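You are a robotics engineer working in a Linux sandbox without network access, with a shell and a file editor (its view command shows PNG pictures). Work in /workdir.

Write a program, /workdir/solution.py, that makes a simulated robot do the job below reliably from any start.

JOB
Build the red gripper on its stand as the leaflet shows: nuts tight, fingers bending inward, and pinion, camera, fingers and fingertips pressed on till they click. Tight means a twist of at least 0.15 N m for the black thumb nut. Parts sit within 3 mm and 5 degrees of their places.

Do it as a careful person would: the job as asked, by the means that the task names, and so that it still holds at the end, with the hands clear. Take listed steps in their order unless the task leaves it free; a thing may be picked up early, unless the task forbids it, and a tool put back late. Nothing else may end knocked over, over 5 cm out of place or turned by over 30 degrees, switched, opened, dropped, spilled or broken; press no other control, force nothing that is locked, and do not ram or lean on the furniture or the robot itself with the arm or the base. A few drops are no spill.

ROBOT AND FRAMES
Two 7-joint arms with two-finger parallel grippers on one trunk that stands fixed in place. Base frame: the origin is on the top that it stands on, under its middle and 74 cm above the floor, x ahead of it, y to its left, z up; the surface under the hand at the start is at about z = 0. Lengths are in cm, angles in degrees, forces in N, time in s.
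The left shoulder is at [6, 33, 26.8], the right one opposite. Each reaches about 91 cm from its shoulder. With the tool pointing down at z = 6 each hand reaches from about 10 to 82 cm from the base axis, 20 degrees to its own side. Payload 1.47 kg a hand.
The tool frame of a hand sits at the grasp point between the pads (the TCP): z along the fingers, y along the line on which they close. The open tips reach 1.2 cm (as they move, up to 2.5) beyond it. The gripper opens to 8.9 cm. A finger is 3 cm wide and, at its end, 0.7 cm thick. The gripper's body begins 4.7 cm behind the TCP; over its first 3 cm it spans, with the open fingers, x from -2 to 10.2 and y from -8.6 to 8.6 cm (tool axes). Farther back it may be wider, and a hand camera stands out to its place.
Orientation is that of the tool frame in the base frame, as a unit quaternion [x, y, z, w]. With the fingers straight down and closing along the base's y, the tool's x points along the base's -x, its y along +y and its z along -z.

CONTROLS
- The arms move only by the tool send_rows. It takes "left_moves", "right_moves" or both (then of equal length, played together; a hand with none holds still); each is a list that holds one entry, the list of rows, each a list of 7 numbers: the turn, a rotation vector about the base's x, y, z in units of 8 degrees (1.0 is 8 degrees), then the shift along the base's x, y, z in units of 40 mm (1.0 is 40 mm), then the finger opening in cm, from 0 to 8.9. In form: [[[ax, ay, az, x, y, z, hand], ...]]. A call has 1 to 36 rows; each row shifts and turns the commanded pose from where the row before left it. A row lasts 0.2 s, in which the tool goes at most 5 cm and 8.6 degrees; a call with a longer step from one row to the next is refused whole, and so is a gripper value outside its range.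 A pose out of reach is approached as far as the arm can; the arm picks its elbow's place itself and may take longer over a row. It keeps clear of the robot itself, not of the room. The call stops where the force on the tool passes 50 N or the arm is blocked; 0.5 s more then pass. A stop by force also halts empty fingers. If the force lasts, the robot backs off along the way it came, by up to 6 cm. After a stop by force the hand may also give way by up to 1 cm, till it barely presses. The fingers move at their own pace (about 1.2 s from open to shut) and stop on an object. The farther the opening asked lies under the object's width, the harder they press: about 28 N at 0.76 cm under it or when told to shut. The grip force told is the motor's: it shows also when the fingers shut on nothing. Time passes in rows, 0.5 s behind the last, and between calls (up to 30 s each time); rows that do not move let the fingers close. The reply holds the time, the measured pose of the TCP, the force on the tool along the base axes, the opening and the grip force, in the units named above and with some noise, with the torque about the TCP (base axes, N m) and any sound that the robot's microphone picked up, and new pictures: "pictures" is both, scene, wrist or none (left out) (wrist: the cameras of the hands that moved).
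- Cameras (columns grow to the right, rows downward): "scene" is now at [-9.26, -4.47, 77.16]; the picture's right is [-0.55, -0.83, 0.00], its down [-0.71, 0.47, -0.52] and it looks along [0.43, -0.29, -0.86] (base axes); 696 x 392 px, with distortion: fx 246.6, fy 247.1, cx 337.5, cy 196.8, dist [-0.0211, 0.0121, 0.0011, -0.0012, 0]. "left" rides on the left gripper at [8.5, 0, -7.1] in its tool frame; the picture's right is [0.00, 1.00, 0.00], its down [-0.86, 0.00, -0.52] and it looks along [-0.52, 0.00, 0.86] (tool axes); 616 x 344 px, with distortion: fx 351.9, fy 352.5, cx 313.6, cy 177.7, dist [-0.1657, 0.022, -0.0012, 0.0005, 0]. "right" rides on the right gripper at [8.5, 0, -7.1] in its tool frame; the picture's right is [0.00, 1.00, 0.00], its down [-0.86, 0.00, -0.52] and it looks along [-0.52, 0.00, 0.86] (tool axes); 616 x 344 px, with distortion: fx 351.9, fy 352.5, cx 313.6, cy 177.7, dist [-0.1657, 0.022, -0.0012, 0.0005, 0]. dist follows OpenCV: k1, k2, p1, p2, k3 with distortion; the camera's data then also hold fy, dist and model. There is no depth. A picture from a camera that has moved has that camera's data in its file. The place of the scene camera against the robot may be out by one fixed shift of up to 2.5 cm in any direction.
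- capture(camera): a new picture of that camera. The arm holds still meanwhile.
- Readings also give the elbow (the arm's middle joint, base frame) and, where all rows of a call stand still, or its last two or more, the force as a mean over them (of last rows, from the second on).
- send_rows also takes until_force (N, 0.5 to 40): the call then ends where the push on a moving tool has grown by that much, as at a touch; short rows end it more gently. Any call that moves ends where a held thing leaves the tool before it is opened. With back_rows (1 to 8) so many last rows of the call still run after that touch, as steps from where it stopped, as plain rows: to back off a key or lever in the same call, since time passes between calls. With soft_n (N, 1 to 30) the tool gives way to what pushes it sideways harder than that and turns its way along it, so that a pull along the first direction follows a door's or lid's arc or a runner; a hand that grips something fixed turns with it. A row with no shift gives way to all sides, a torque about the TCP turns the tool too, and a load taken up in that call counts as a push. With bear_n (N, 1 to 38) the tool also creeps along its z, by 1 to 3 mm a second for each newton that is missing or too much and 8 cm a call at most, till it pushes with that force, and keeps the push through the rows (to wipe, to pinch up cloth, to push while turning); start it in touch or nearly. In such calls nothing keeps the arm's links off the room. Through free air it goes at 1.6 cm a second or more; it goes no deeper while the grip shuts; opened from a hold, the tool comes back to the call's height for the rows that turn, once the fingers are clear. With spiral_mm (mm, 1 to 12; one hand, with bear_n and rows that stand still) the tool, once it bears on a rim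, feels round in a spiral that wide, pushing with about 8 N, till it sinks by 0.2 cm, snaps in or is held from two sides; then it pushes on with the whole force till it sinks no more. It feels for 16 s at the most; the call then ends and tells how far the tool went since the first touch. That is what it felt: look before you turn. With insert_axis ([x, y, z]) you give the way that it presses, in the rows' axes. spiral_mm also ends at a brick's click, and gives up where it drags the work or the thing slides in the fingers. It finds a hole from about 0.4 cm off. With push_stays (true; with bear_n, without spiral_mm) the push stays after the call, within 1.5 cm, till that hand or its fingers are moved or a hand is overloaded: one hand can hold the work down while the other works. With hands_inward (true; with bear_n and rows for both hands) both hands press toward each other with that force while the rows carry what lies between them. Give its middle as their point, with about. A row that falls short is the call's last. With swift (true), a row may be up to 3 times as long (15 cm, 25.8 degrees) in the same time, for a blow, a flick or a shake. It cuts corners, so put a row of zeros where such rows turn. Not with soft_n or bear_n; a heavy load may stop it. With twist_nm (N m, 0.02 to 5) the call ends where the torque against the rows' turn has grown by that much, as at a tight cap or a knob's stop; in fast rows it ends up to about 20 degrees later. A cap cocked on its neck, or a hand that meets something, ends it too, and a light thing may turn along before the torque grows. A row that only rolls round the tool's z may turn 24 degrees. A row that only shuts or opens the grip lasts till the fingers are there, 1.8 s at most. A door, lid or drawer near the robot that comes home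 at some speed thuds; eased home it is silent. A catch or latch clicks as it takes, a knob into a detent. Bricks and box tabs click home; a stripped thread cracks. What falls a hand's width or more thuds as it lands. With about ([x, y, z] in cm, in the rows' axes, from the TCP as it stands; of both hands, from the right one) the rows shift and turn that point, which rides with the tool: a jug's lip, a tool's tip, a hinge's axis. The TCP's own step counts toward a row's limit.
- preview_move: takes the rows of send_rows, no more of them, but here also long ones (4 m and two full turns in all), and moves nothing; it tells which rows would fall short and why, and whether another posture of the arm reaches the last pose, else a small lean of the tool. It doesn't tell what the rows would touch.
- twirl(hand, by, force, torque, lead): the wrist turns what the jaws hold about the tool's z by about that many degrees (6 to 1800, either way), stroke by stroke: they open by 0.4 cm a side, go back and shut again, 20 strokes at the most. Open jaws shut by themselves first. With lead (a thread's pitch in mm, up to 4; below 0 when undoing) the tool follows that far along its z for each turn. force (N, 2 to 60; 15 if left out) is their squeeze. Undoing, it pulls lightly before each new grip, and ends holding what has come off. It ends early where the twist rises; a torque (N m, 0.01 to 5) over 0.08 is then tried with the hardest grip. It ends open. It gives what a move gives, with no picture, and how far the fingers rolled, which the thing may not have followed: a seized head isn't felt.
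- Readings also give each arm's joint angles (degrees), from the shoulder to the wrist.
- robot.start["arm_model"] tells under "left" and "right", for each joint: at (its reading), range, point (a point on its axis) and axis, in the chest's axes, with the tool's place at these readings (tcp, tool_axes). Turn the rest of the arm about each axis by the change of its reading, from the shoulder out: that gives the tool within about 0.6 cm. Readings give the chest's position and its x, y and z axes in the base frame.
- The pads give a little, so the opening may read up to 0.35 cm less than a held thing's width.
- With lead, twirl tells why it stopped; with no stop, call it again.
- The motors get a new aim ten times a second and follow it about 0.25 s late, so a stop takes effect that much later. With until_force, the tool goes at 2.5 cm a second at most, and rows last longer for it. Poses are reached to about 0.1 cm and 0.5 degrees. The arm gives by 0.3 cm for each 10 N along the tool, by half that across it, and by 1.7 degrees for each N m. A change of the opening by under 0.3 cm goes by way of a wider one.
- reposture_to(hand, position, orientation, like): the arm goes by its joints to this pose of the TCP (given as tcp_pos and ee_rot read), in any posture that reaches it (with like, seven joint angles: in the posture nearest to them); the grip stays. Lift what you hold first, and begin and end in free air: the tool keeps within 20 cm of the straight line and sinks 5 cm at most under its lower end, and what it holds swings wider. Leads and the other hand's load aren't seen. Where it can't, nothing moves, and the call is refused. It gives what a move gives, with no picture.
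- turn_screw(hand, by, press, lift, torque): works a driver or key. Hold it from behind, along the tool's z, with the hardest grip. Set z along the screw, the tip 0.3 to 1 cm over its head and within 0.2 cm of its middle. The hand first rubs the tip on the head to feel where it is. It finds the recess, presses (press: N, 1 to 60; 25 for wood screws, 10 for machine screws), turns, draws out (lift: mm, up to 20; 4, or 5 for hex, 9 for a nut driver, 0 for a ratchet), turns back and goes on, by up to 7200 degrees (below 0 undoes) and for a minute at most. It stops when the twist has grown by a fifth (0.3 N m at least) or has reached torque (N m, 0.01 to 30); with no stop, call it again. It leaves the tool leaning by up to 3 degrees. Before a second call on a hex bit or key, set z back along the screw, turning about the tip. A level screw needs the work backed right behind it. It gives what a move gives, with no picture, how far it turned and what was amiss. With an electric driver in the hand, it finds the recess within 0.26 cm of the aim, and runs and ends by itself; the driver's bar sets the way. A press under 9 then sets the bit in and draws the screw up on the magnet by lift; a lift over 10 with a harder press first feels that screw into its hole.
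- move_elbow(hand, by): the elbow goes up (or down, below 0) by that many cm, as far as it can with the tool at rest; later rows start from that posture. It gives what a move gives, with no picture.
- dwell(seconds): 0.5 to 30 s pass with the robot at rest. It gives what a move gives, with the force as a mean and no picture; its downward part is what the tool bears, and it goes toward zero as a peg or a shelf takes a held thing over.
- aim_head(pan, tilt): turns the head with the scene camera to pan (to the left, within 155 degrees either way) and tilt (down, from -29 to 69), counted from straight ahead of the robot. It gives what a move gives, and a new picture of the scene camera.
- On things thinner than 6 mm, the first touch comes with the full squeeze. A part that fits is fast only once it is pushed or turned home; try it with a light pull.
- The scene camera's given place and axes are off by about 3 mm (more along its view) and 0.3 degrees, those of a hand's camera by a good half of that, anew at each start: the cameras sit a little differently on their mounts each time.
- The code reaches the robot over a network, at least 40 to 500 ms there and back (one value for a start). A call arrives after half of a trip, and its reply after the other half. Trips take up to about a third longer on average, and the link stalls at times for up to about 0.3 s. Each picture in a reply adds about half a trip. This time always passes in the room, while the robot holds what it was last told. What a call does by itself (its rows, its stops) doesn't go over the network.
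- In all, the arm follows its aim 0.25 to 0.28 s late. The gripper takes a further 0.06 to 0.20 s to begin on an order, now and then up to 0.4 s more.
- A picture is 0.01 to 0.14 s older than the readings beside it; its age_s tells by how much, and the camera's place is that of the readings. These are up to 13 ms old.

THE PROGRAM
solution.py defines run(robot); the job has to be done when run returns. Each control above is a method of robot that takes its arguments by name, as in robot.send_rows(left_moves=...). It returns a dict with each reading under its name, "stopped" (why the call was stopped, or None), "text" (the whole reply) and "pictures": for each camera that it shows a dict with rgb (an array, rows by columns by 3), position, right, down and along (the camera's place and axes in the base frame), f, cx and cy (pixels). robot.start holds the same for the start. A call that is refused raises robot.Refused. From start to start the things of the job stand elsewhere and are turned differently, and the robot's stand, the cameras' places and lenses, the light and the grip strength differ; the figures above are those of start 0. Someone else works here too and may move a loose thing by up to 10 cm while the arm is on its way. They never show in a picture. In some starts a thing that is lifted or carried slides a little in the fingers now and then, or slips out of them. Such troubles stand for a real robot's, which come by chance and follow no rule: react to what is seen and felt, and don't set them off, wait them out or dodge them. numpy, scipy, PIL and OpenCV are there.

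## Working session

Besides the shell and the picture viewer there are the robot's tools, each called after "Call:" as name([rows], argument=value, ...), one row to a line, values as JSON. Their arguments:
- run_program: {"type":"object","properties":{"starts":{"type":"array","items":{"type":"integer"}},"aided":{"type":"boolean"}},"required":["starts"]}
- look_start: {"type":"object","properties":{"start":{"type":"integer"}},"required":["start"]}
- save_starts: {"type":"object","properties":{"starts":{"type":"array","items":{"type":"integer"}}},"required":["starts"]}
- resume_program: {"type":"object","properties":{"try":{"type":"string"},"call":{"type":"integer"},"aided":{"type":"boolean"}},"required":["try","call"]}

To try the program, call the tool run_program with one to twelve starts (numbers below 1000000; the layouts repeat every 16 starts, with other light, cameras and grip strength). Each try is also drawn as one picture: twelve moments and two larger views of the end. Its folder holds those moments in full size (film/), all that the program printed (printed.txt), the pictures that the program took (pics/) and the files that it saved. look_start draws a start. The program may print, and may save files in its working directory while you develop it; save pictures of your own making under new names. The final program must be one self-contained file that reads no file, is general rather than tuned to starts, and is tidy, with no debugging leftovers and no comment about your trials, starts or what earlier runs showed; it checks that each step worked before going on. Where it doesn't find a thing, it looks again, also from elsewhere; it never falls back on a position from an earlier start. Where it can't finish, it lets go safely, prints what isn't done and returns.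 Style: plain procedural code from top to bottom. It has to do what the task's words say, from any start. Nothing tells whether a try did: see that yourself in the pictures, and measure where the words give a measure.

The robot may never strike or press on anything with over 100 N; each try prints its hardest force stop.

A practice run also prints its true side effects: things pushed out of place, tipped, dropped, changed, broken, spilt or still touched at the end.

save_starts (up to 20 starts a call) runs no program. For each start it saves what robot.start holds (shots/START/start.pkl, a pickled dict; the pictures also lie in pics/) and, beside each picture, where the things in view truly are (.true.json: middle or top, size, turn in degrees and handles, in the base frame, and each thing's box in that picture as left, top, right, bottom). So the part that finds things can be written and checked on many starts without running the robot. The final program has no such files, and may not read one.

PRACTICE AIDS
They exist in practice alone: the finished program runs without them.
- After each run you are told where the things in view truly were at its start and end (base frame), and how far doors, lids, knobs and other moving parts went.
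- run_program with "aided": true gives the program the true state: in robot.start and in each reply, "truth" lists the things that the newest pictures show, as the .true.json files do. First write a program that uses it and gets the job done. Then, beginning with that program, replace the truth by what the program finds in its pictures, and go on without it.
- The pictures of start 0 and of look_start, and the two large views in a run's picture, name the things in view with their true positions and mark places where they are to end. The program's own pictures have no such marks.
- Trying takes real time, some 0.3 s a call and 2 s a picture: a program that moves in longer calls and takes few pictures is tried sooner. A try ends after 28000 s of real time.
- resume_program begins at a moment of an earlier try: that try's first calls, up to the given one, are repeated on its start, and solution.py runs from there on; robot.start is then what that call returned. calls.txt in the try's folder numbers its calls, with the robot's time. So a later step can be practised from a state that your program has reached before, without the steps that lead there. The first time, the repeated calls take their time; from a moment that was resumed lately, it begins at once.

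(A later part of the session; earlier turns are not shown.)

```bash
cd /workdir && cat src/10_geom.py src/20_models.py src/30_edges.py src/40_kin.py
```

```text
import re
from itertools import product
from types import SimpleNamespace

import cv2
import numpy as np
from scipy.sparse.csgraph import dijkstra
from scipy.spatial import ConvexHull
from scipy.spatial.transform import Rotation


# ---------------------------------------------------------------- frames (4 x 4 matrices; cm and degrees)

def frame(x=0.0, y=0.0, z=0.0, yaw=0.0):
    c, s = np.cos(np.radians(yaw)), np.sin(np.radians(yaw))
    return np.array([[c, -s, 0, x], [s, c, 0, y], [0, 0, 1, z], [0, 0, 0, 1.0]])


def nudge(shift=(0, 0, 0), turn=(0, 0, 0)):
    pose = np.eye(4)
    pose[:3, :3] = cv2.Rodrigues(np.radians(np.array(turn, float)))[0]
    pose[:3, 3] = shift
    return pose


def inverse(pose):
    back = np.eye(4)
    back[:3, :3] = pose[:3, :3].T
    back[:3, 3] = -pose[:3, 3] @ pose[:3, :3]
    return back


def carry(pose, points):
    return np.asarray(points, float) @ pose[:3, :3].T + pose[:3, 3]


def turn_between(start, end):
    return Rotation.from_matrix(end[:3, :3] @ start[:3, :3].T).as_rotvec(degrees=True)


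def yaw_of(pose):
    return np.degrees(np.arctan2(pose[1, 0], pose[0, 0]))


def wrap(angle, period=360.0):
    return (angle + period / 2) % period - period / 2


def norm(vector):
    return np.linalg.norm(vector, axis=-1)


# ---------------------------------------------------------------- shapes made of convex solids

def rectangle(x0, x1, y0, y1):
    return np.array([[x0, y0], [x1, y0], [x1, y1], [x0, y1]], float)


def circle(radius, x=0.0, y=0.0, corners=28):
    angle = np.arange(corners) * 2 * np.pi / corners
    return np.c_[x + radius * np.cos(angle), y + radius * np.sin(angle)]


def loop(outline, z):
    return np.c_[outline, np.full(len(outline), z)]


def prism(outline, z0, z1, top=None):
    return np.array([loop(outline, z0), loop(outline if top is None else top, z1)])


def box(x0, x1, y0, y1, z0, z1):
    return prism(rectangle(x0, x1, y0, y1), z0, z1)


def faces(solid):
    planes = ConvexHull(solid.reshape(-1, 3)).equations
    return planes[np.unique(planes.round(4) + 0.0, axis=0, return_index=True)[1]]


def depth_in(planes, points):
    """How far each point lies outside the nearest solid (below 0: inside)."""
    return np.min([(points @ p[:, :3].T + p[:, 3]).max(-1) for p in planes], axis=0)


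def shape(solids, marks=(), spacing=0.15):
    """Solids, with sample points along their creases, along drawn marks and down their round sides."""
    planes = [faces(solid) for solid in solids]
    lines = []
    for low, high in solids:
        for ring in (low, high):
            lines += [(a, b, 0, None) for a, b in zip(ring, np.roll(ring, -1, 0))]
        sides = np.cross(np.roll(low, -1, 0) - low, high - low)
        for k in range(len(low)):
            lines.append((low[k], high[k], 0, None) if len(low) < 12 else (low[k], high[k], 2, sides[[k - 1, k]]))
    for ring in marks:
        lines += [(a, b, 1, None) for a, b in zip(ring, np.roll(ring, -1, 0))]
    points, ways, sorts, flanks, lengths = [], [], [], [], []
    for a, b, sort, flank in lines:
        count = max(1, int(round(norm(b - a) / spacing)))
        for k in range(count):
            points.append(a + (b - a) * (k + 0.5) / count)
            ways.append((b - a) / norm(b - a))
            sorts.append(sort)
            flanks.append(np.zeros((2, 3)) if flank is None else flank)
            lengths.append(norm(b - a) / count / spacing)
    points, ways, sorts, flanks, lengths = map(np.array, (points, ways, sorts, flanks, lengths))
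    across = np.cross(ways, [0.31, 0.43, 0.85])
    across /= norm(across)[:, None]
    angle = np.arange(16)[:, None, None] * np.pi / 8
    probes = points + 0.02 * (np.cos(angle) * across + np.sin(angle) * np.cross(ways, across))
    buried = (depth_in(planes, probes) < 0).sum(0)
    keep = np.where(sorts == 0, (buried != 8) & (buried < 15), buried < 12)
    return dict(solids=solids, planes=planes, points=points[keep], ways=ways[keep], round=sorts[keep] == 2,
                flanks=flanks[keep], weights=np.minimum(lengths[keep], 1.0),
                corners=np.vstack([solid.reshape(-1, 3) for solid in solids]))


def hidden(planes, points, eye, margin=-0.012):
    """Which points a solid hides from the eye."""
    blocked = np.zeros(len(points), bool)
    for p in planes:
        near = points @ p[:, :3].T + p[:, 3] - margin
        far = p[:, :3] @ eye + p[:, 3] - margin
        share = near / np.where(np.abs(near - far) < 1e-9, 1e-9, near - far)
        enter = np.where(near > 0, np.where(far > 0, 2.0, share), 0.0).max(1)
        leave = np.where((near <= 0) & (far > 0), share, 1.0).min(1)
        blocked |= enter < leave
    return blocked


def seen_edges(model, eye):
    sight = eye - model["points"]
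    facing = np.einsum("nkj,nj->nk", model["flanks"], sight) > 0
    index = np.flatnonzero(~model["round"] | (facing[:, 0] != facing[:, 1]))
    return index[~hidden(model["planes"], model["points"][index], eye)]


# ---------------------------------------------------------------- the kit, measured in cm

NUT_TORQUE = 0.22
STUDS = [(-6.2, 3.1), (6.2, 3.1), (-6.2, -3.1), (6.2, -3.1)]
HOUSING_TOP, DECK_BOTTOM, DECK_FLOOR, COVER_BOTTOM, COVER_TOP, STUD_TOP = 3.77, 5.97, 6.57, 7.57, 8.37, 9.55


def eared_plate(z0, z1):
    ear = np.array([[4.6, -2.5], [5.7, -3.9], [6.6, -3.9], [7, -3.5], [7, 3.5], [6.6, 3.9], [5.7, 3.9], [4.6, 2.5]])
    return [box(-4.65, 4.65, -2.5, 2.5, z0, z1), prism(ear, z0, z1), prism(-ear, z0, z1)]


def ring(radius, z):
    return loop(circle(radius, corners=12), z)


def tube(radius, height, bore):
    return shape([prism(circle(radius), 0, height)], [loop(circle(bore, corners=12), z) for z in (0, height)])


STAND = shape(
    [box(-8.45, 8.45, -5.47, 5.47, 0, 0.72), prism(circle(3.13), 0.72, 1.37)] + eared_plate(2.0, HOUSING_TOP)
    + [prism(circle(0.24, x, y, 12), HOUSING_TOP, STUD_TOP) for x, y in STUDS]
    + [prism(circle(0.39, x, y, 12), 0.72, 1.04) for x in (-7.7, 7.7) for y in (-4.7, 4.7)],
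    [loop(rectangle(-3.07, 1.07, -1.17, 1.17), HOUSING_TOP), loop(rectangle(2.93, 4.27, -1.77, 1.77), HOUSING_TOP)],
    0.25)
LEAFLET = shape([prism(rectangle(-21.3, 21.3, 0, 19), 0, 27, rectangle(-21.3, 21.3, 14.5, 14.8))], spacing=1.0)
SHAPES = {
    "driver": shape([box(-0.58, 0.58, -1.68, 1.68, 0, 3.16)],
                    [loop(rectangle(-0.58, 0.58, -1.68, 1.68), z) for z in (0.47, 2.23)]),
    "servo": shape([box(-1.98, 1.98, -1.08, 1.08, 0, 3.36), prism(circle(0.3, 1, 0, 12), 3.36, 5.0)],
                   [loop(rectangle(-1.98, 1.98, -1.08, 1.08), z) for z in (0.66, 2.56)]),
    "sleeve": tube(0.69, 2.19, 0.33),
    "deck": shape(eared_plate(0, 0.6) + [prism(circle(0.73, x, y, 20), 0.6, 1.58) for x, y in STUDS]
                  + [prism(side * rectangle(-5.2, 5.2, 2.17, 2.5), 0.6, 1.56) for side in (1, -1)],
                  [loop(circle(0.3, x, y, 12), z) for x, y in STUDS for z in (0, 1.58)]
                  + [loop(circle(0.49, corners=16), z) for z in (0, 0.6)], 0.25),
    "pinion": tube(0.96, 0.86, 0.32),
    "slider": shape([box(-1.0, 0.9, -2.1, 0.8, 0, 0.86), box(0.85, 5.5, -2.1, -0.96, 0, 0.86),
                     box(-0.59, 0.59, -0.59, 0.59, 0.86, 3.02)]),
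    "cover": shape(eared_plate(0, 0.79) + [prism(circle(0.39, corners=16), 0.79, 1.43)],
                   [loop(circle(0.31, x, y, 12), z) for x, y in STUDS for z in (0, 0.79)]
                   + [loop(side * rectangle(2.35, 4.65, -0.7, 0.7), z) for side in (1, -1) for z in (0, 0.79)], 0.25),
    "nut": shape([prism(circle(0.56), 0, 0.81), prism(circle(1.0), 0.81, 1.96)],
                 [loop(circle(0.33, corners=12), z) for z in (0, 1.96)]),
    "camera": shape([prism(circle(1.07), 0, 1.32), prism(circle(1.07), 1.32, 1.53, circle(0.93))],
                    [loop(circle(0.57, corners=20), 1.53), loop(circle(0.38, corners=12), 1.53)]),
    "finger": shape([box(-1.08, 1.08, -1.08, 1.08, 0, 1.77),
                     prism(rectangle(-1.08, 0.96, -1.08, 1.08), 1.77, 4.37, rectangle(0.54, 1.67, -0.85, 0.85)),
                     box(0.72, 1.5, -0.68, 0.68, 4.37, 5.7)]),
    "fingertip": shape([box(-0.74, 0.74, -1.03, 1.03, 0, 1.98)]),
    "brass nut": shape([prism(circle(0.55), 0, 0.7), prism(circle(0.97), 0.7, 1.7)], [ring(0.3, 1.7)]),
    "stand": STAND,
}
SHAPES["driver"]["weights"][SHAPES["driver"]["points"][:, 2] > 2.4] *= 0.3
# What shows of a built part where the next one goes onto it, if that is but a little of it.
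GUIDES = {"servo": shape([prism(circle(0.31, 1, 0, 20), 4.0, 4.9, circle(0.22, 1, 0, 20))], spacing=0.05)}
COUNTS = {"driver": 1, "servo": 1, "sleeve": 4, "deck": 1, "pinion": 1, "slider": 2, "cover": 1, "nut": 4, "camera": 1,
          "finger": 2, "fingertip": 2}
ROUND = ("sleeve", "pinion", "nut", "camera", "brass nut")
TWO_WAY = ("driver", "deck", "cover", "fingertip")
REVERSIBLE = ("sleeve", "pinion")
CLICKING = ("pinion", "camera", "finger", "fingertip")
SLIDING = ("slider", "finger", "fingertip")
TINTS = {"driver": ("green", "grey"), "servo": ("purple", "dark"), "sleeve": ("grey",), "deck": ("grey",),
         "pinion": ("yellow",), "slider": ("yellow",), "cover": ("red",), "nut": ("dark",), "camera": ("grey",),
         "finger": ("red",), "fingertip": ("dark",), "brass nut": ("yellow",)}
# Two rings on a part's top, and the bounds of how much brighter the first is than the second.
CONTRASTS = {"nut": [(ring(0.62, 1.96), ring(0.08, 1.96), 0.12, 9), (ring(0.55, 1.96), ring(0.8, 1.96), -0.25, 0.25)],
             "camera": [(ring(0.47, 1.53), ring(0.85, 1.53), 0.55, 9), (ring(0.98, 1.45), ring(0.85, 1.53), -9, 0.08)],
             "sleeve": [(ring(0.5, 2.19), ring(0.08, 2.19), 0.2, 9), (ring(0.5, 2.19), ring(0.95, 2.19), -0.25, 0.9)],
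             "fingertip": [(ring(0.5, 1.98), ring(0.08, 1.98), -0.1, 0.1)]}
# ---------------------------------------------------------------- pictures and the fitting of shapes to their edges

def pixels(view, local):
    """Where points, given in the camera's own frame, fall in its picture."""
    depth = np.maximum(local[..., 2], 0.5)
    x, y = np.clip(local[..., 0] / depth, -1.7, 1.7), np.clip(local[..., 1] / depth, -1.7, 1.7)
    k1, k2, p1, p2, k3 = view["dist"]
    r2 = x * x + y * y
    gain = 1 + r2 * (k1 + r2 * (k2 + r2 * k3))
    u = x * gain + 2 * p1 * x * y + p2 * (r2 + 2 * x * x)
    v = y * gain + p1 * (r2 + 2 * y * y) + 2 * p2 * x * y
    return np.stack([u, v], -1) * view["focal"] + view["centre"]


def project(view, points):
    return pixels(view, carry(inverse(view["pose"]), points))


def on_level(view, spots, z):
    """The points at height z that these pixels show."""
    lens = np.array([[view["focal"][0], 0, view["centre"][0]], [0, view["focal"][1], view["centre"][1]], [0, 0, 1]])
    flat = cv2.undistortPointsIter(np.array(spots, float).reshape(-1, 1, 2), lens, view["dist"], None, None,
                                   (cv2.TERM_CRITERIA_COUNT, 12, 0))[:, 0]
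    rays = np.c_[flat, np.ones(len(flat))] @ view["pose"][:3, :3].T
    eye = view["pose"][:3, 3]
    return eye + rays * ((z - eye[2]) / np.minimum(rays[:, 2], -0.05))[:, None]


def sample(image, spots):
    spots = np.asarray(spots, np.float32)
    flat = spots.reshape(-1, spots.shape[-2], 2)
    values = cv2.remap(image, flat[..., 0], flat[..., 1], cv2.INTER_LINEAR, borderMode=cv2.BORDER_REPLICATE)
    return values.reshape(spots.shape[:-1] + image.shape[2:])


def in_picture(view, spots, border=3):
    height, width = view["rgb"].shape[:2]
    return (spots >= border).all(-1) & (spots <= [width - 1 - border, height - 1 - border]).all(-1)


def make_view(picture, correction):
    pose = np.eye(4)
    pose[:3, :3] = Rotation.from_matrix(np.array([picture["right"], picture["down"], picture["along"]]).T).as_matrix()
    pose[:3, 3] = picture["position"]
    rgb = np.array(picture["rgb"], np.uint8)
    tone = cv2.GaussianBlur(np.sqrt(rgb.astype(np.float32) + 10), (0, 0), 0.6)
    return dict(rgb=rgb, tone=tone, told=pose, pose=pose @ correction, dist=np.array(picture["dist"], float),
                focal=np.array([picture["f"], picture.get("fy", picture["f"])]),
                centre=np.array([picture["cx"], picture["cy"]]), blockers=[])


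def edge_points(view, model, local, blockers=()):
    """The model's edge samples that the camera can see when the model lies at local in the camera's frame."""
    index = seen_edges(model, inverse(local)[:3, 3])
    points = carry(local, model["points"][index])
    keep = in_picture(view, pixels(view, points)) & (points[:, 2] > 3)
    for planes, pose in list(view["blockers"]) + [(p, inverse(view["pose"]) @ w) for p, w in blockers]:
        back = inverse(pose)
        keep &= ~hidden(planes, carry(back, points), back[:3, 3], 0.06)
    return index[keep]


def match_edges(view, model, local, index, reach):
    """For each edge sample: its pixel, its normal, the offset to the picture's edge and that edge's clearness."""
    spots = pixels(view, carry(local, model["points"][index]))
    along = pixels(view, carry(local, model["points"][index] + 0.02 * model["ways"][index])) - spots
    along /= np.maximum(norm(along), 1e-6)[:, None]
    normal = np.c_[-along[:, 1], along[:, 0]]
    steps = np.arange(-2 * np.ceil(reach) - 2, 2 * np.ceil(reach) + 3) / 2
    line = spots[:, None] + steps[:, None] * normal[:, None]
    profile = sum(sample(view["tone"], line + side * along[:, None]) for side in (-1, 0, 1)) / 3
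    slope = norm(profile[:, 2:] - profile[:, :-2])
    before, middle, after = slope[:, :-2], slope[:, 1:-1], slope[:, 2:]
    offsets = steps[2:-2] + 0.25 * (before - after) / np.minimum(before - 2 * middle + after, -1e-6)
    clear = middle ** 2 / (middle ** 2 + 0.3 ** 2) * ((middle >= before) & (middle > after))
    best = (clear * middle ** 0.3 * np.exp(-0.5 * (steps[2:-2] / (0.6 * reach)) ** 2)).argmax(1)
    rows = np.arange(len(index))
    return spots, normal, np.clip(offsets[rows, best], -reach - 1, reach + 1), clear[rows, best]


def fit(scenes, place, guess, spread, reaches=(5, 3, 2, 1.5, 1.5)):
    """Adjusts the numbers in guess until the edges of the models lie on those in the pictures.

    scenes lists (view, model, blockers); place(numbers, k) gives the model's pose in the k-th camera's frame.
    Returns the numbers and the share of the model's edges that the pictures bear out."""
    numbers, spread = np.array(guess, float), np.array(spread, float)
    support, shown = 0.0, {}
    for stage, reach in enumerate(reaches):
        blocks, misses, weights, lengths = [], [], [], []
        for k, (view, model, blockers) in enumerate(scenes):
            local = place(numbers, k)
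            if stage % 2 == 0:
                shown[k] = edge_points(view, model, local, blockers)
            index = shown[k]
            if len(index) < 4:
                continue
            spots, normal, offset, clear = match_edges(view, model, local, index, reach)
            moved = [pixels(view, carry(place(numbers + 1e-3 * unit, k), model["points"][index]))
                     for unit in np.eye(len(numbers))]
            blocks.append(np.einsum("pnj,nj->np", np.array(moved) - spots, normal) * 1e3)
            misses.append(offset)
            weights.append(clear * model["weights"][index])
            lengths.append(model["weights"][index])
        if not blocks:
            return numbers, 0.0
        slopes, misses, weights = np.vstack(blocks), np.concatenate(misses), np.concatenate(weights)
        step = np.zeros(len(numbers))
        for scale in (reach, 0.5 * reach, 0.35 * reach):
            trust = weights / (1 + ((misses - slopes @ step) / scale) ** 2) ** 2
            step = np.linalg.solve(slopes.T @ (slopes * trust[:, None]) + np.diag(spread ** -2),
                                   slopes.T @ (misses * trust) + (guess - numbers) / spread ** 2)
        numbers += step
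        support = (weights * np.exp(-0.5 * ((misses - slopes @ step) / 0.7) ** 2)).sum() / np.concatenate(lengths).sum()
    return numbers, support


def fit_standing(views, model, pose, blockers=(), spread=(1, 1, 20), reaches=(5, 3, 2, 1.5, 1.5)):
    """Fits the place and yaw of a thing that stands level."""
    backs = [inverse(view["pose"]) for view in views]
    moved = lambda n: frame(*(pose[:2, 3] + n[:2]), 0, n[2]) @ frame(*-pose[:2, 3]) @ pose
    numbers, support = fit([(view, model, blockers) for view in views], lambda n, k: backs[k] @ moved(n),
                           np.zeros(3), spread, reaches)
    return moved(numbers), support


# ---------------------------------------------------------------- the robot's body and the room for it

SHOULDERS = {"left": np.array([6.0, 33.0]), "right": np.array([6.0, -33.0])}
OTHER = {"left": "right", "right": "left"}
DOWN = np.diag([-1.0, 1.0, -1.0, 1.0])
MOUNT = nudge((8.5, 0, -7.1), (0, -31.07, 0)) @ frame(yaw=90)
WIDE = 8.9
# Ways to hold the arm, with their costs: elbow up; elbow to a side; wrist turned over, which reaches near the shoulder.
STYLES = [((0, 5, 0, 120, 0, 55, 180), 0), ((30, -15, -45, 160, -40, 35, 205), 4), ((20, -5, -35, 160, 150, -25, 0), 6),
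          ((-30, -15, 45, 160, 40, 35, 155), 7), ((-20, -5, 35, 160, -150, -25, 0), 9)]


def tip_reach(opening):
    """How far the fingertips stand out beyond the TCP; the fingers swing on 5.5 cm links."""
    return np.sqrt(5.5 ** 2 - (opening / 2 - 0.9) ** 2) - 2.98


def finger_solids(opening):
    y, tip = opening / 2, tip_reach(opening)
    return [faces(prism(side * outline, z0, z1)) for side in (1, -1) for outline, z0, z1 in (
        (rectangle(-1.6, 1.6, y, y + 0.7), tip - 4.1, tip), (rectangle(-0.9, 0.9, y, y + 1.25), tip - 4.1, tip - 0.9),
        (rectangle(-1.6, 1.6, y, y + 2.5), -7, tip - 3.7))]


def hand_balls(opening):
    """The hand as balls (x, y, z, radius) in the tool frame."""
    y, tip = opening / 2, tip_reach(opening)
    elbow = np.array([np.interp(opening, [0, 2, 5, WIDE], [4.4, 5.3, 6.5, 7.8]),
                      np.interp(opening, [0, 2, 5, WIDE], [-4.1, -4.4, -5.0, -6.7])])
    half = [(x, y + 0.32, tip - up, 0.32) for x in (-1.25, -0.62, 0, 0.62, 1.25) for up in (0.32, 0.9, 1.6, 2.4, 3.2)]
    half += [(x, y + 0.6, tip - up, 0.6) for x in (-0.35, 0.35) for up in (1.5, 2.3, 3.1)]
    half += [(x, y + 1.0, tip - 4.4, 0.85) for x in (-0.75, 0.75)]
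    half += [(0, *(elbow + share * ([y + 1.1, tip - 4.4] - elbow)), 0.95) for share in (0, 0.3, 0.6)]
    half += [(x, side, -6.0, 1.45) for x in (-0.9, 0.6, 2.2) for side in (0, 2, 4)]
    half += [(0.2, 1.8, z, 3.8) for z in (-8.5, -11.5, -14.5)]
    half = np.array(half)
    boom = [(9.4, 0, -8.3, 2.2), (7, 0, -10, 1.2), (5, 0, -11.2, 1.2), (-4.2, 0, -9, 2), (-4.2, 0, -11, 2)]
    return np.vstack([half, half * [1, -1, 1, 1], boom])


def trunk_solids():
    solids = [prism(circle(4.95, corners=16), 0, 5.7), prism(circle(2.8, corners=12), 5.7, 10),
              box(-8, 7.45, -2.75, 2.75, 9.5, 10.9), prism(circle(3.45, -8, 0, 12), 7, 10.9),
              prism(circle(1.8, -0.3, 0, 12), 10, 45, circle(1.9, -8.9, 0, 12)),
              prism(circle(2, -8.9, 0, 8), 45, 70, circle(4, -13, 0, 8)), box(-22, 0, -10, 10, 68, 95)]
    for x, y in SHOULDERS.values():
        solids += [prism(circle(6.5, x, y, 16), 0, 1.2), prism(circle(4.9, x, y, 16), 0, 30),
                   box(x - 10, x, y - 3, y + 3, 0, 7)]
    return solids


def obstacle(solid, pose=np.eye(4)):
    corners = carry(pose, solid.reshape(-1, 3))
    return dict(planes=faces(corners), low=corners.min(0), high=corners.max(0))


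def forward(w, hand, angles):
    """For rows of joint angles: the tool's poses, and a point on each joint's axis with that axis."""
    model = w.arm_model[hand]
    turns = np.radians(np.atleast_2d(angles) - model["at"])
    turned, shift = np.tile(np.eye(3), (len(turns), 1, 1)), np.tile(w.chest, (len(turns), 1))
    points, axes = [], []
    for point, axis, turn in zip(np.array(model["point"]), np.array(model["axis"]), turns.T):
        cross = np.cross(np.eye(3), axis / norm(axis))
        points.append(turned @ point + shift)
        axes.append(turned @ axis)
        turned = turned @ (np.eye(3) + np.sin(turn)[:, None, None] * cross
                           + (1 - np.cos(turn))[:, None, None] * (cross @ cross))
        shift = points[-1] - turned @ point
    poses = np.tile(np.eye(4), (len(turns), 1, 1))
    poses[:, :3, :3] = turned @ np.array(model["tool_axes"]).T
    poses[:, :3, 3] = turned @ model["tcp"] + shift
    return poses, np.stack(points, 1), np.stack(axes, 1)


def postures(w, hand, poses, style=STYLES[0][0], seed=None):
    """Joint angles for these tool poses, and how far each set keeps off the limits (below 0: out of reach)."""
    poses = np.array(poses).reshape(-1, 4, 4)
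    side = 1 if hand == "right" else -1
    if seed is None:
        out = poses[:, :2, 3] - 20 * poses[:, :2, 2] - SHOULDERS[hand]
        bearing = np.degrees(np.arctan2(out[:, 1], out[:, 0]))
        yaw = np.degrees(np.arctan2(-poses[:, 0, 1], poses[:, 1, 1]))
        angles = np.tile(np.array(style, float), (len(poses), 1))
        angles[:, 0] += side * bearing
        angles[:, 6] += side * (bearing - yaw)
    else:
        angles = np.array(seed, float) + np.zeros((len(poses), 7))
    error = np.ones((len(poses), 6))
    for _ in range(30):
        live = np.flatnonzero(norm(error) > 0.02)
        if not len(live):
            break
        now, points, axes = forward(w, hand, angles[live])
        turn = Rotation.from_matrix(poses[live, :3, :3] @ now[:, :3, :3].transpose(0, 2, 1)).as_rotvec()
        error[live] = np.c_[poses[live, :3, 3] - now[:, :3, 3], 20 * turn]
        slopes = np.concatenate([np.cross(axes, now[:, None, :3, 3] - points), 20 * axes], 2)
        slopes[:, 2] = 0
        step = np.degrees(slopes @ np.linalg.solve(slopes.transpose(0, 2, 1) @ slopes + np.eye(6), error[live, :, None]))
        angles[live] += step[..., 0] / np.maximum(1, np.abs(step).max(1) / 25)
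    if seed is None:
        angles[:, [0, 6]] = wrap(angles[:, [0, 6]])
    limits = np.array(w.arm_model[hand]["range"], float)
    limits[1, 0], limits[3, 0] = -80, 20
    spare = np.minimum(angles - limits[:, 0], limits[:, 1] - angles).min(1)
    return angles, np.where(norm(error) < 0.1, spare, -99.0)


def arm_balls(w, hand, angles):
    poses, points, axes = forward(w, hand, angles)
    shoulder, elbow, wrist, flange = points[:, 1], points[:, 3], points[:, 5], points[:, 6]
    crook = wrist - axes[:, 4] * ((wrist - elbow) * axes[:, 4]).sum(1, keepdims=True)
    balls = [(shoulder + share * (elbow - shoulder), 9.0) for share in (0.4, 0.7, 1)]
    balls += [(crook + share * (wrist - crook), 7.5) for share in (0, 0.25, 0.5, 0.75, 1)]
    balls += [(flange - back * poses[:, :3, 2], 5.0) for back in (3, 7, 11)]
    return poses, np.stack([np.c_[centre, np.full(len(centre), radius)] for centre, radius in balls], 1)


def gaps(balls, obstacles, cap=4.0):
    """For each row of balls, the least distance to the obstacles."""
    flat = balls.reshape(-1, 4)
    least = np.full(len(flat), cap)
    low, high = flat[:, :3] - flat[:, 3:] - cap, flat[:, :3] + flat[:, 3:] + cap
    lowest, highest = low.min(0), high.max(0)
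    for thing in obstacles:
        if (lowest < thing["high"]).all() and (highest > thing["low"]).all():
            near = np.flatnonzero(((low < thing["high"]) & (high > thing["low"])).all(1))
            outside = norm(np.maximum(0, np.maximum(thing["low"] - flat[near, :3], flat[near, :3] - thing["high"])))
            distance = np.maximum(depth_in([thing["planes"]], flat[near, :3]), np.where(outside > 0, outside, -9))
            least[near] = np.minimum(least[near], distance - flat[near, 3])
    return least.reshape(balls.shape[:-1]).min(-1)


def placed_balls(poses, balls):
    centres = np.einsum("nij,bj->nbi", poses[:, :3, :3], balls[:, :3]) + poses[:, None, :3, 3]
    return np.concatenate([centres, np.broadcast_to(balls[:, 3:], centres.shape[:2] + (1,))], 2)


def resting(w, hand):
    """The angles at which this arm waits while the other works."""
    return w.rest.get(hand, w.read[hand + "_joint angles"])


def room_for_arm(w, hand, angles, obstacles):
    """The least distance from the arm's links to the obstacles and the other arm, and from the hand to its upper arm."""
    poses, balls = arm_balls(w, hand, angles)
    other = arm_balls(w, OTHER[hand], resting(w, OTHER[hand]))[1][0]
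    between = norm(balls[:, :, None, :3] - other[:, :3]) - balls[:, :, None, 3] - other[:, 3]
    body, shoulder = placed_balls(poses, hand_balls(3)[hand_balls(3)[:, 3] > 1.9]), np.array([*SHOULDERS[hand], 26.8])
    upper, offsets = balls[:, 2:3, :3] - shoulder, body[..., :3] - shoulder
    along = np.clip((offsets * upper).sum(2) / (upper * upper).sum(2), 0, 1)
    folded = (norm(offsets - along[..., None] * upper) - body[..., 3]).min(1) - 7.8 - 2.5 * (np.atleast_2d(angles)[:, 2] > 15)
    return np.min([gaps(balls[:, 1:], obstacles), between.min((1, 2)), folded], axis=0)


def room_for_hand(w, hand, poses, balls, obstacles):
    """The least distance from these balls of the hand to the obstacles, the other arm, the columns and the bench."""
    placed = placed_balls(np.array(poses).reshape(-1, 4, 4), balls)
    pose, links = arm_balls(w, OTHER[hand], resting(w, OTHER[hand]))
    least = gaps(placed, obstacles)
    above, radii = np.maximum(0, placed[..., 2] - 28), placed[..., 3]
    zones = [((0, 0), np.where(radii > 0.7, 7.6, 6.3)), ((1.4, 0), np.minimum(5.85 + 0.1 * placed[..., 2], 6.7))]
    for shoulder, (shift, keep_off) in product(SHOULDERS.values(), zones):
        least = np.minimum(least, (np.hypot(norm(placed[..., :2] - shoulder - shift), above) - radii - keep_off).min(1))
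    big = placed[:, balls[:, 3] > 0.9]
    for ball in np.vstack([links[0], np.r_[carry(pose[0], [2, 0, -7]), 11.0]]):
        least = np.minimum(least, (norm(big[..., :3] - ball[:3]) - big[..., 3] - ball[3]).min(1))
    return np.minimum(least, (big[..., 2] - big[..., 3]).min(1))
```

```bash
cd /workdir && cat dev/t26.py; cat dev/devtail.py
```

```text
exec(open('/workdir/dev/sv.py').read())
N=[0]
def put(w,h,pose,a):
    w.read.update({h+'_tcp_pos':pose[:3,3].copy(),h+'_ee_rot':Rotation.from_matrix(pose[:3,:3]).as_quat(),h+'_joint angles':np.array(a),'stopped':None}); w.aim[h]=pose; N[0]+=1
def jump(w,h,pose,a): put(w,h,pose,a); return True
def play(w,h,poses,**k):
    a=joints(w,h)
    for p in poses: a=postures(w,h,p,seed=a)[0][0]
    put(w,h,poses[-1],a); w.read[h+'_gripper_width']=w.grip[h]; return w.read
for s in map(int,sys.argv[1:]):
    w=pickle.load(open(f'/tmp/det{s}.pkl','rb')); w.busy=None; w.rest={}; t0=time.time(); w.read=dict(w.read); w.offsets={h:[np.zeros(3)] for h in OTHER}; w.aim={h:tool(w,h) for h in OTHER}; w.grip={h:WIDE for h in OTHER}; w.calibrated=set(OTHER); N[0]=0
    use_arm(w,'left'); use_arm(w,'right'); out=f'{s}: {w.rest["left"].round()[[0,1]]} {w.rest["right"].round()[[0,1]]}'
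    for step in leaflet_steps(w.stand):
        L=candidates(w,step['kind']); w.shunned=[]; kind=step['kind']
        if not mounting_costs(w,step,0) and not mounting_costs(w,step,1): out+=f" NOMOUNT-{kind}"
        elif L:
            for attempt in range(4):
                p=plan_pick(w,step,L[0]); at=L[0]['pose'][:2,3].round().astype(int)
                if p is None: out+=f" NOPICK-{kind}{at}"; break
                h=p['hand']
                if not hover(w,p): out+=f" NOHOVER-{kind}{at}{h[0]}{p['top_angles'].round()}"; continue
                if p['total']>15 or not p['direct'] or abs(p['angles'][4])>60: out+=f" {'' if p['direct'] else 'RE-'}{kind}{at}[{h[0]} J1={p['angles'][0]:.0f} J5={p['angles'][4]:.0f} {p['key'][2:]} r{p['room']:.1f} {p['total']:.0f}]"
                set_grip(w,h,p['width']); forget(w,L[0]); w.held=dict(kind=kind,hand=h,width=p['width'],opening=p['width'],in_hand=inverse(p['pose'])@L[0]['pose'])
                if p['direct']:
                    if not bring(w,step): out+=f" NOBRING-{kind}{h[0]}"
                elif not set_down(w,step): out+=f" NOSET-{kind}"
                else: forget(w,w.things[-1])
                w.held=None; break
        else: out+=' MISSING-'+kind
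        if L: forget(w,L[0])
        step.update(pose=goal_of(step),built=True); add_thing(w,step)
    print(out,f'{N[0]} moves {time.time()-t0:.0f}s')

import pickle, time, base64, zlib, traceback
np.set_printoptions(precision=3, suppress=True, linewidth=220)
_LOG = open('log.txt', 'w'); _W = [None]; _N = [0]; _PIC = [0]
def _fmt(a):
    if isinstance(a, (float, np.floating)): return f'{a:.3f}'
    if isinstance(a, (list, tuple)): return '(' + ' '.join(map(_fmt, a)) + ')'
    if isinstance(a, np.ndarray) and a.shape == (7,): return str(a.round().astype(int))
    return str(a).replace('\n', ' | ')
def log(*a): print(f"{_W[0].read['time']:.0f} #{_N[0]}", *map(_fmt, a), file=_LOG, flush=True)
def extra(r): return [l for l in r['text'].split('\n') if not l.startswith(('time','left_','right_','chest','head pan'))], {a: b for a, b in r.items() if not a.startswith(('time','left_','right_','chest','head pan','text','pictures'))}
_order = order; _VIEWS = open('views.pkl', 'wb'); _look = look; _CALLS = open('texts.txt', 'w')
def order(w, name, **k):
    _W[0] = w; _N[0] += 1
    try: r = _order(w, name, **k)
    except w.robot.Refused as e:
        log('REFUSED', name, str(e)[:200]); _N[0] -= 1; raise
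    if name != 'capture':
        print(_N[0], name, {a: b for a, b in k.items() if 'moves' not in a and a not in ('position', 'orientation', 'like')}, r['text'].replace('\n', ' | '), file=_CALLS, flush=True)
    if r.get('stopped') and 'until_force' not in k: log('STOP', name, r['stopped'])
    return r
def look(w, hand):
    v = _look(w, hand)
    pickle.dump(dict(n=_N[0], view={a: (cv2.imencode('.png', b)[1] if a == 'rgb' else b) for a, b in v.items() if a != 'tone'}, held=w.held,
                     things=[(t['kind'], t['pose'], t.get('built')) for t in w.things]), _VIEWS); _VIEWS.flush()
    return v
def checkpoint(w, steps, number):
    robot = w.robot; del w.robot; read = w.read; w.read = {a: b for a, b in read.items() if a != 'pictures'}; over = w.overviews; w.overviews = []
    open(f'cp{number}_{_N[0]}.pkl', 'wb').write(zlib.compress(pickle.dumps((w, steps, _N[0], robot.start['pictures'] if False else None))))
    w.robot, w.read, w.overviews = robot, read, over
    log('=== STEP', number, steps[number]['kind'], 'cpu', time.process_time())
    if number >= STOP_AT: raise SystemExit
_run = run
def run(robot):
    try:
        if RESUME:
            w, steps, _N[0], _ = pickle.loads(zlib.decompress(base64.b64decode(RESUME))); w.robot = robot; w.read.update(robot.start); _W[0] = w
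            for s in steps: s['costs'] = {}
            build(w, steps); stand_back(w, steps); report(steps)
        else: _run(robot)
    except SystemExit: pass
    except Exception: log(traceback.format_exc()); print(traceback.format_exc()[-600:])
    log('END')
```

```bash
cd /workdir && cat src/45_move.py src/47_travel.py src/50_bench.py src/62_search.py
```

```text
# ---------------------------------------------------------------- moving and looking

def order(w, name, **arguments):
    reply = getattr(w.robot, name)(**arguments)
    w.read.update(reply)
    w.heard += "".join(line for line in reply["text"].splitlines() if line.startswith("heard"))
    return reply


def offset_of(w, hand):
    """How far the tool's place as its camera tells it lies from its reading."""
    return np.median(w.offsets[hand], axis=0)


def tool(w, hand):
    pose = np.eye(4)
    pose[:3, :3] = Rotation.from_quat(w.read[hand + "_ee_rot"]).as_matrix()
    pose[:3, 3] = w.read[hand + "_tcp_pos"] + offset_of(w, hand)
    return pose


def joints(w, hand):
    return np.array(w.read[hand + "_joint angles"], float)


def opening_of(w, hand):
    return w.read[hand + "_gripper_width"]


def raised(pose, height):
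    return frame(z=height) @ pose


def between(start, end, share):
    pose = nudge(turn=share * turn_between(start, end)) @ start
    pose[:3, 3] = start[:3, 3] + share * (end[:3, 3] - start[:3, 3])
    return pose


def play(w, hand, poses, **options):
    """Sends one row for each of these poses of the tool, and keeps track of the pose that the robot then aims at."""
    legs = list(zip([w.aim[hand], *poses], poses))
    rows = np.array([[*turn_between(a, b) / 8, *(b[:3, 3] - a[:3, 3]) / 4, w.grip[hand]] for a, b in legs])
    reply = order(w, "send_rows", **{hand + "_moves": [rows.tolist()]}, **options)
    w.aim[hand] = tool(w, hand) if reply["stopped"] or "out of reach" in reply["text"] or "bear_n" in options else poses[-1]
    if "row's line" in (reply["stopped"] or ""):
        passed = [between(a, b, share) for a, b in legs for share in np.linspace(0, 1, 12)]
        w.aim[hand] = min(passed, key=lambda pose: norm(pose[:3, 3] - tool(w, hand)[:3, 3]))
    return reply


def eased(length, pace):
    """Shares of a way, for rows that go at most pace cm each and that ease in and out."""
    count = int(np.clip(np.ceil(length / pace * 1.6), 2, 30))
    return (1 - np.cos(np.linspace(0, np.pi, count + 1)[1:])) / 2


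def glide(w, hand, goal, pace=2.0, **options):
    start = w.aim[hand]
    length = max(norm(goal[:3, 3] - start[:3, 3]), norm(turn_between(start, goal)) / 2.5)
    return play(w, hand, [between(start, goal, share) for share in eased(length, pace)], **options)


def set_grip(w, hand, opening):
    w.grip[hand] = float(np.clip(opening, 0, WIDE))
    return play(w, hand, [w.aim[hand]])


def jump(w, hand, pose, angles):
    """One move by the joints; False if the robot refuses it or stops short."""
    try:
        reply = order(w, "reposture_to", hand=hand, position=list(map(float, pose[:3, 3] - offset_of(w, hand))),
                      orientation=list(map(float, Rotation.from_matrix(pose[:3, :3]).as_quat())),
                      like=list(map(float, angles)))
    except w.robot.Refused:
        return False
    w.aim[hand] = tool(w, hand) if reply["stopped"] else pose
    return not reply["stopped"]


def look(w, hand):
    view = make_view(order(w, "capture", camera=hand)["pictures"][hand], w.correction[hand])
    view.update(hand=hand, tool=view["told"] @ inverse(MOUNT),
                blockers=[(finger_solids(opening_of(w, hand)), inverse(MOUNT @ w.correction[hand]))])
    w.offsets[hand].append(view["tool"][:3, 3] - w.read[hand + "_tcp_pos"])
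    return view


def overview(w, picture):
    """A picture of the head's camera, with the arms that stand in its way as balls."""
    arms = [[*arm_balls(w, hand, joints(w, hand))[1][0], [*carry(tool(w, hand), [2, 0, -7]), 11], [*SHOULDERS[hand], 27, 9]]
            for hand in OTHER]
    return dict(make_view(picture, np.eye(4)), arms=np.vstack(arms))
# ---------------------------------------------------------------- finding a way for the arm

def surroundings(w, skip=None):
    return w.fixed + w.clutter + [part for thing in w.things if thing is not skip for part in thing["obstacles"]]


def load_balls(w, hand):
    """The hand at its present opening, with what it holds."""
    balls = hand_balls(opening_of(w, hand))
    if w.held and w.held["hand"] == hand:
        inside = SHAPES[w.held["kind"]]["points"][::6]
        balls = np.vstack([balls, np.c_[carry(w.held["in_hand"], inside), np.full(len(inside), 0.3)]])
    return balls


def room_at(w, hand, angles, balls, obstacles):
    poses = forward(w, hand, angles)[0]
    return np.minimum(room_for_arm(w, hand, angles, obstacles), room_for_hand(w, hand, poses, balls, obstacles))


def room_on_leg(w, hand, start, end, balls, obstacles):
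    """The least room, up to 2 cm, while the joints turn straight from one posture to the other; tight ends don't count."""
    angles = np.linspace(start, end, 3 + int(np.abs(end - start).max() / 2.5))
    room = room_at(w, hand, angles, balls, obstacles)
    places = forward(w, hand, angles)[0][:, :3, 3]
    needed = np.minimum(room[0] + 0.1 * norm(places - places[0]), room[-1] + 0.1 * norm(places - places[-1]))
    return room[room < needed - 0.4].min(initial=2.0) if places[:, 2].min() > places[[0, -1], 2].min() - 4 else 0.0


def way_points(w, hand, start, end):
    """Postures with the tool upright: above the start and the end, and at other bearings, with either's wrist roll."""
    ends, places, rolls = forward(w, hand, [start, end])[0], [], []
    for pose in ends:
        out = pose[:2, 3] - 20 * pose[:2, 2] - SHOULDERS[hand]
        places += [(*(SHOULDERS[hand] + out * min(max(norm(out), 27), radius) / norm(out)), max(height, pose[2, 3]))
                   for height, radius in ((16, 70), (23, 70), (32, 64), (22, 48), (23, 35), (36, 33), (28, 21), (58, 27))]
    for bearing, (height, radius) in product(range(-120, 121, 40), ((22, 46), (36, 33), (28, 21), (16, 25))):
        places.append((frame(*SHOULDERS[hand], height, bearing) @ frame(radius))[:3, 3])
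    angles, spare = postures(w, hand, [frame(*place, 180) @ DOWN for place in places])
    angles = angles[(spare > -50) & (angles[:, 3] > 20) & (angles[:, 3] < 178)]
    rolls = [np.clip(wrap(given[6] + given[4] * (abs(given[4]) > 60)), -170, 170) for given in (start, end)]
    return np.array([[*posture[:6], roll] for posture in angles for roll in rolls])


def leg_name(start, end):
    return tuple(np.round(np.r_[start, end] / 4))


def find_way(w, hand, end, verdicts):
    """Postures to pass through on the way to the end posture, or None; verdicts holds the room known of single legs."""
    start, balls, obstacles = joints(w, hand), load_balls(w, hand), surroundings(w)

    def room(a, b):
        if leg_name(a, b) not in verdicts:
            verdicts[leg_name(a, b)] = room_on_leg(w, hand, a, b, balls, obstacles)
        return verdicts[leg_name(a, b)]

    if room(start, end) == 2:
        return [end]
    nodes = way_points(w, hand, start, end)
    nodes = np.vstack([start, end, nodes[room_at(w, hand, nodes, balls, obstacles) > 1.5]])
    lengths, narrow = 40 + np.abs((nodes[:, None] - nodes) * [1, 1, 1, 1, 0.7, 0.7, 0.4]).max(2), set()
    for _ in range(400):
        before, way = dijkstra(lengths, indices=0, return_predecessors=True)[1], [1]
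        if before[1] < 0:
            break
        while way[0]:
            way.insert(0, before[way[0]])
        leg = next((leg for leg in zip(way, way[1:]) if leg not in narrow and room(*nodes[list(leg)]) < 2), None)
        if leg is None:
            return list(nodes[way[1:]])
        narrow.add(leg)
        lengths[leg] = lengths[leg] + 200 if room(*nodes[list(leg)]) > 1 else 0
    return None


def follow_leg(w, hand, start, end, pose, limit):
    """Turns the joints straight to the end posture, in pieces whose arcs stay within limit of their chords."""
    places = forward(w, hand, np.linspace(start, end, 9))[0][:, :3, 3]
    arc = norm(places - np.linspace(places[0], places[-1], 9)).max()
    if arc < limit and np.abs(end - start)[:6].max() < 100:
        if jump(w, hand, forward(w, hand, end)[0][0] if pose is None else pose, end):
            return True
        if w.read["stopped"] or arc < 3 or limit < 5:
            return False
        limit = 4.5
    middle = (start + end) / 2
    return follow_leg(w, hand, start, middle, None, limit) and follow_leg(w, hand, middle, end, pose, limit)


def step_out(w, hand):
    """A short straight move to where the arm has more room; False if there is none."""
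    shifts = [frame(yaw=yaw)[:3, :3] @ [out, 0, up] for yaw in range(0, 360, 45) for out, up in ((0, 4), (3, 3), (5, 0.5))]
    paths = np.array([[nudge(share * shift) @ w.aim[hand] for share in (0, 0.25, 0.5, 0.75, 1)] for shift in shifts])
    angles, spare = postures(w, hand, paths, seed=joints(w, hand))
    room = room_at(w, hand, angles, load_balls(w, hand), surroundings(w)).reshape(-1, 5)
    gain = np.where((spare.reshape(-1, 5)[:, 1:].min(1) > 1) & (room.min(1) > room[:, 0] - 0.2), room[:, -1] - room[:, 0], -9)
    return gain.max() > -0.2 and not glide(w, hand, paths[gain.argmax(), -1])["stopped"]


def travel(w, hand, pose, angles):
    """Takes the tool through free air to this pose, with the arm at these angles; tries other ways where one is refused."""
    verdicts, w.read["stopped"] = {}, None
    for attempt in range(6):
        way = find_way(w, hand, angles, verdicts)
        if way is None or attempt == 3:
            log("  no way", hand, joints(w, hand), angles, attempt)
            cramped = room_at(w, hand, joints(w, hand)[None], load_balls(w, hand), surroundings(w))[0] < 1.8
            if not ((cramped or way) and attempt < 4 and step_out(w, hand)):
                break
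            continue
        for start, end in zip([joints(w, hand)] + way, way):
            if not follow_leg(w, hand, start, end, pose if end is way[-1] else None, 8 if w.held else 14):
                verdicts[leg_name(start, end)] = verdicts[leg_name(joints(w, hand), end)] = 0.0
                break
        else:
            return True
        if w.read["stopped"]:
            return False
    w.shunned.append((hand, angles))
    return False


def park(w, hand):
    """Takes the arm as far from the middle of the bench as the room allows."""
    side = 1 if hand == "left" else -1
    poses = np.array([frame(*SHOULDERS[hand], height, side * bearing) @ frame(radius, 0, 0, 180) @ DOWN
                      for bearing in range(-60, 101, 10) for height, radius in ((36, 31), (36, 46), (56, 27), (56, 38))])
    angles, spare = postures(w, hand, poses)
    free = np.flatnonzero((spare > 3) & (room_at(w, hand, angles, hand_balls(WIDE), w.fixed) > 3.5))
    centres = np.concatenate([arm_balls(w, hand, angles)[1][:, 2:, :3], poses[:, None, :3, 3]], 1)
    merit = sum(norm(centres - probe).min(1) for probe in ([32, side * 15, 22], [12, 0, 45])) - 0.1 * poses[:, 2, 3]
    parked = any(travel(w, hand, poses[k], angles[k]) for k in sorted(free, key=lambda k: -merit[k])[:24:2])
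    w.rest[hand] = joints(w, hand)
    return parked


def use_arm(w, hand):
    """Gets the other arm out of the way."""
    if w.busy != hand:
        park(w, OTHER[hand])
    w.busy = hand
# ---------------------------------------------------------------- the bench, the wall and the leaflets

def shades(rgb, blur):
    """Brightness and two colour differences, all as logarithms."""
    red, green, blue = np.moveaxis(np.log(cv2.GaussianBlur(rgb.astype(np.float32), (0, 0), blur) + 8), -1, 0)
    return np.dstack([(red + green + blue) / 3, blue - red, green - (red + blue) / 2])


def find_bench(w):
    """The bench's frame (y toward the wall) and its bounds, from the head's camera."""
    pictures = [w.robot.start["pictures"]["scene"]]
    pictures += [order(w, "aim_head", pan=pan, tilt=62)["pictures"]["scene"] for pan in (60, -60, 0)]
    w.overviews = [overview(w, picture) for picture in pictures]
    grid = np.dstack([*np.mgrid[-70:131, -140:141], np.zeros((201, 281))])
    front = (norm(grid - [15, 0, 0]) < 25) & (grid[..., 0] > 3)
    spots = [project(view, grid) for view in w.overviews]
    seen = [in_picture(view, at) & (carry(inverse(view["pose"]), grid)[..., 2] > 20) for view, at in zip(w.overviews, spots)]
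    maps = [sample(shades(view["rgb"], 1.2), at) for view, at in zip(w.overviews, spots)]
    near = np.vstack([shade[front & inside] for shade, inside in zip(maps, seen)])
    colour = np.median(near[near[:, 1] > np.percentile(near[:, 1], 55)], axis=0)
    w.bench_shade = {None: colour}
    votes = sum(inside * np.where((np.abs(shade - colour) < [0.55, 0.11, 0.05]).all(-1), 1, -0.6)
                for shade, inside in zip(maps, seen))
    top = cv2.morphologyEx(np.uint8(votes > 0), cv2.MORPH_OPEN, np.ones((3, 3), np.uint8))
    labels, stats = cv2.connectedComponentsWithStats(cv2.dilate(top, np.ones((5, 5), np.uint8)))[1:3]
    points = grid[(top > 0) & (stats[labels, cv2.CC_STAT_AREA] > 500)]
    points = points + np.random.default_rng(0).uniform(-0.5, 0.5, points.shape)
    yaws = np.arange(-170, -10, 0.5)
    rows = [np.histogram(points @ frame(yaw=yaw)[:3, 1], np.arange(-200, 200))[0] for yaw in yaws]
    w.bench = frame(yaw=yaws[(np.diff(rows) ** 2).sum(1).argmax()])
    w.bounds = np.percentile(carry(inverse(w.bench), points)[:, :2], [0.15, 99.85], axis=0)
    w.fixed.append(obstacle(box(-300, 300, w.bounds[1, 1] - 2, 400, -10, 300), w.bench))


def on_bench(w, points, margin=0.0):
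    local = carry(inverse(w.bench), points)[..., :2]
    return ((local > w.bounds[0] + margin) & (local < w.bounds[1] - margin)).all(-1)


def clear_sight(w, view, points):
    """Which of these points the view shows, not hidden by the fingers, the robot or the leaflets."""
    local = carry(inverse(view["pose"]), points)
    shown = in_picture(view, pixels(view, local), 12) & (local[:, 2] > 3) & (np.abs(local[:, :2]).max(1) < 1.3 * local[:, 2])
    for planes, pose in view["blockers"]:
        back = inverse(pose)
        shown[shown] = ~hidden(planes, carry(back, local[shown]), back[:3, 3], 0.5)
    shown[shown] = ~hidden([thing["planes"] for thing in w.fixed], points[shown], view["pose"][:3, 3], 0.5)
    return shown


def viewpoints(w, hand, height, turns):
    """Free poses from which the hand's camera looks steeply down, with the arm's angles."""
    poses = np.array([frame(*SHOULDERS[hand], height, bearing) @ frame(radius, 0, 0, 180 + turn) @ DOWN @ nudge(turn=(0, 18, 0))
                      for bearing in range(-150, 151, 15) for radius in (26, 36, 46, 56, 66) for turn in turns])
    poses = poses[on_bench(w, poses[:, :3, 3], -12)]
    angles, spare = postures(w, hand, poses)
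    poses, angles = poses[spare > 4], angles[spare > 4]
    obstacles = surroundings(w)
    free = np.minimum(gaps(arm_balls(w, hand, angles)[1][:, 1:], obstacles), gaps(placed_balls(poses, hand_balls(WIDE)), obstacles)) > 2.5
    return list(zip(poses[free], angles[free]))


def survey(w, height, cells, turns=(0, 80, -80), enough=12):
    """Looks down on these cells of the bench; yields each view."""
    for hand in OTHER:
        options = []
        blank = dict(make_view(w.robot.start["pictures"][hand], np.eye(4)), blockers=[(finger_solids(WIDE), inverse(MOUNT))])
        for pose, angles in viewpoints(w, hand, height, turns):
            eye = pose @ MOUNT
            steep = norm(cells[:, :2] - eye[:2, 3]) < 0.9 * eye[2, 3]
            steep[steep] = clear_sight(w, dict(blank, pose=eye), cells[steep])
            options.append((pose, angles, steep))
        yield hand, options


def sweep(w, height, cells, turns=(0, 80, -80), enough=8):
    options = dict(survey(w, height, cells, turns))
    wanted, hand = np.ones(len(cells), bool), w.busy or "left"
    own = {hand: (norm(cells[:, :2] - SHOULDERS[hand]) < norm(cells[:, :2] - SHOULDERS[OTHER[hand]]) + 10) for hand in OTHER}
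    for hand, share in ((hand, own[hand]), (OTHER[hand], True), (hand, True)):
        while options[hand]:
            gains = np.array([(steep & wanted & share).sum() for pose, angles, steep in options[hand]])
            effort = np.array([np.abs((angles - joints(w, hand)) * [1, 1, 1, 1, 1, 1, 0.5]).max() for pose, angles, steep in options[hand]])
            if gains.max() < enough:
                break
            pose, angles, steep = options[hand].pop((gains / (120 + effort) * (gains >= enough)).argmax())
            use_arm(w, hand)
            if travel(w, hand, pose, angles):
                wanted &= ~steep
                yield look(w, hand)


def bench_cells(w):
    cells = np.dstack([*np.mgrid[-70:100:3, -110:111:3], np.full((57, 74), 1.0)]).reshape(-1, 3)
    reach = np.min([norm(cells[:, :2] - shoulder) for shoulder in SHOULDERS.values()], axis=0)
    return cells[on_bench(w, cells, 1) & (reach < 76) & (depth_in([thing["planes"] for thing in w.fixed], cells) > 1)]
# ---------------------------------------------------------------- looking again

def candidates(w, kind):
    return sorted([thing for thing in w.things if thing["kind"] == kind and not thing.get("built") and thing["score"] > 0.8],
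                  key=lambda thing: 0.004 * norm(thing["pose"][:2, 3] - w.stand["pose"][:2, 3]) - thing["score"])


def peer(w, spot, eyes):
    """A picture of this spot from above and from another side than those of the eyes, or None."""
    walls, poses = [thing["planes"] for thing in w.fixed + [part for thing in w.things if thing.get("built")
                                                            for part in thing["obstacles"]]], []
    target = np.array([[*spot[:2], max(1.0, spot[2])]])
    for distance, slope, yaw in product((23, 30), (0, 18, 36, 50), range(0, 360, 30)):
        eye = frame(*target[0], yaw) @ DOWN @ nudge(turn=(0, 31 - slope, 0)) @ nudge(-MOUNT[:3, 3]) @ MOUNT @ frame(z=-distance)
        if not hidden(walls, target, eye[:3, 3], 0.3)[0]:
            repeats = sum(norm(eye[:3, 3] - other) < 12 for other in eyes)
            poses.append(dict(pose=eye @ inverse(MOUNT), width=WIDE, cost=distance / 4 + abs(slope - 12) / 12 + 6 * repeats))
    options = [stance for hand in OTHER for stance in stances(w, hand, poses, rise=0, slack=0) if stance["room"] > 1.8]
    for stance in sorted(options, key=lambda stance: stance["cost"] + effort(w, stance))[:3]:
        use_arm(w, stance["hand"])
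        if w.grip[stance["hand"]] < WIDE and step_clear(w, stance["hand"], WIDE):
            set_grip(w, stance["hand"], WIDE)
        if travel(w, stance["hand"], stance["pose"], stance["angles"]):
            return look(w, stance["hand"])
    return None


def step_clear(w, hand, opening):
    """Whether the fingers can open this far where the hand is now."""
    return room_for_hand(w, hand, tool(w, hand), hand_balls(opening), surroundings(w))[0] > 0.3


def suspects(w, kind):
    """The places where a missing part of this kind may be, each with a rank: the lower, the likelier."""
    spots = [(-0.2 * number - 0.5, place) for number, (lost, place) in enumerate(w.hints) if lost == kind]
    spots += [(rank + 0.7, place + frame(yaw=yaw)[:3, 0] * 9) for rank, place in spots for yaw in range(0, 360, 90)]
    spots += [(0.9 - thing["scores"].get(kind, 0) + 0.4 * (thing["sharpness"] > 14), thing["pose"][:3, 3]) for thing in w.things
              if not thing.get("built") and thing["scores"].get(kind, 0) > 0.5]
    size = np.ptp(SHAPES[kind]["corners"], axis=0).max()
    spots += [(0.3 + abs(np.log(norm((lump["high"] - lump["low"])[:2]) / (1.4 * size + 2))) / 2,
               (lump["high"] + lump["low"]) / [2, 2, np.inf]) for lump in w.clutter]
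    cells = bench_cells(w)
    unseen = morph(w.ground == 0, cv2.MORPH_OPEN, 3)[tuple(np.int32((cells[:, :2] - GRID[0, 0, :2]) * 2).T)]
    spots += [(0.5, cell) for cell in cells[unseen]]
    return [(rank + norm(place[:2] - w.stand["pose"][:2, 3]) / 70, place) for rank, place in spots if on_bench(w, place)]


def look_for(w, kind):
    """Looks again for a part of this kind, first in the likeliest places and then all over the bench."""
    looked, eyes = np.full((1, 2), np.inf), []
    w.tipped.add(kind)
    for _ in range(16):
        ranks = [(rank + 0.8 * (norm(looked - place[:2]) < 5).sum(), place) for rank, place in suspects(w, kind)]
        if not ranks:
            break
        place = min(ranks, key=lambda pair: pair[0])[1]
        view = peer(w, place, eyes)
        looked = np.vstack([looked, place[:2]])
        log("  peer", kind, place, view is not None)
        if view:
            eyes.append(view["pose"][:3, 3])
            notice(w, view)
            if candidates(w, kind):
                return True
    for view in sweep(w, 20, bench_cells(w), (0, 90, -90, 160), 4):
        notice(w, view)
        if candidates(w, kind):
            return True
    return False
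```

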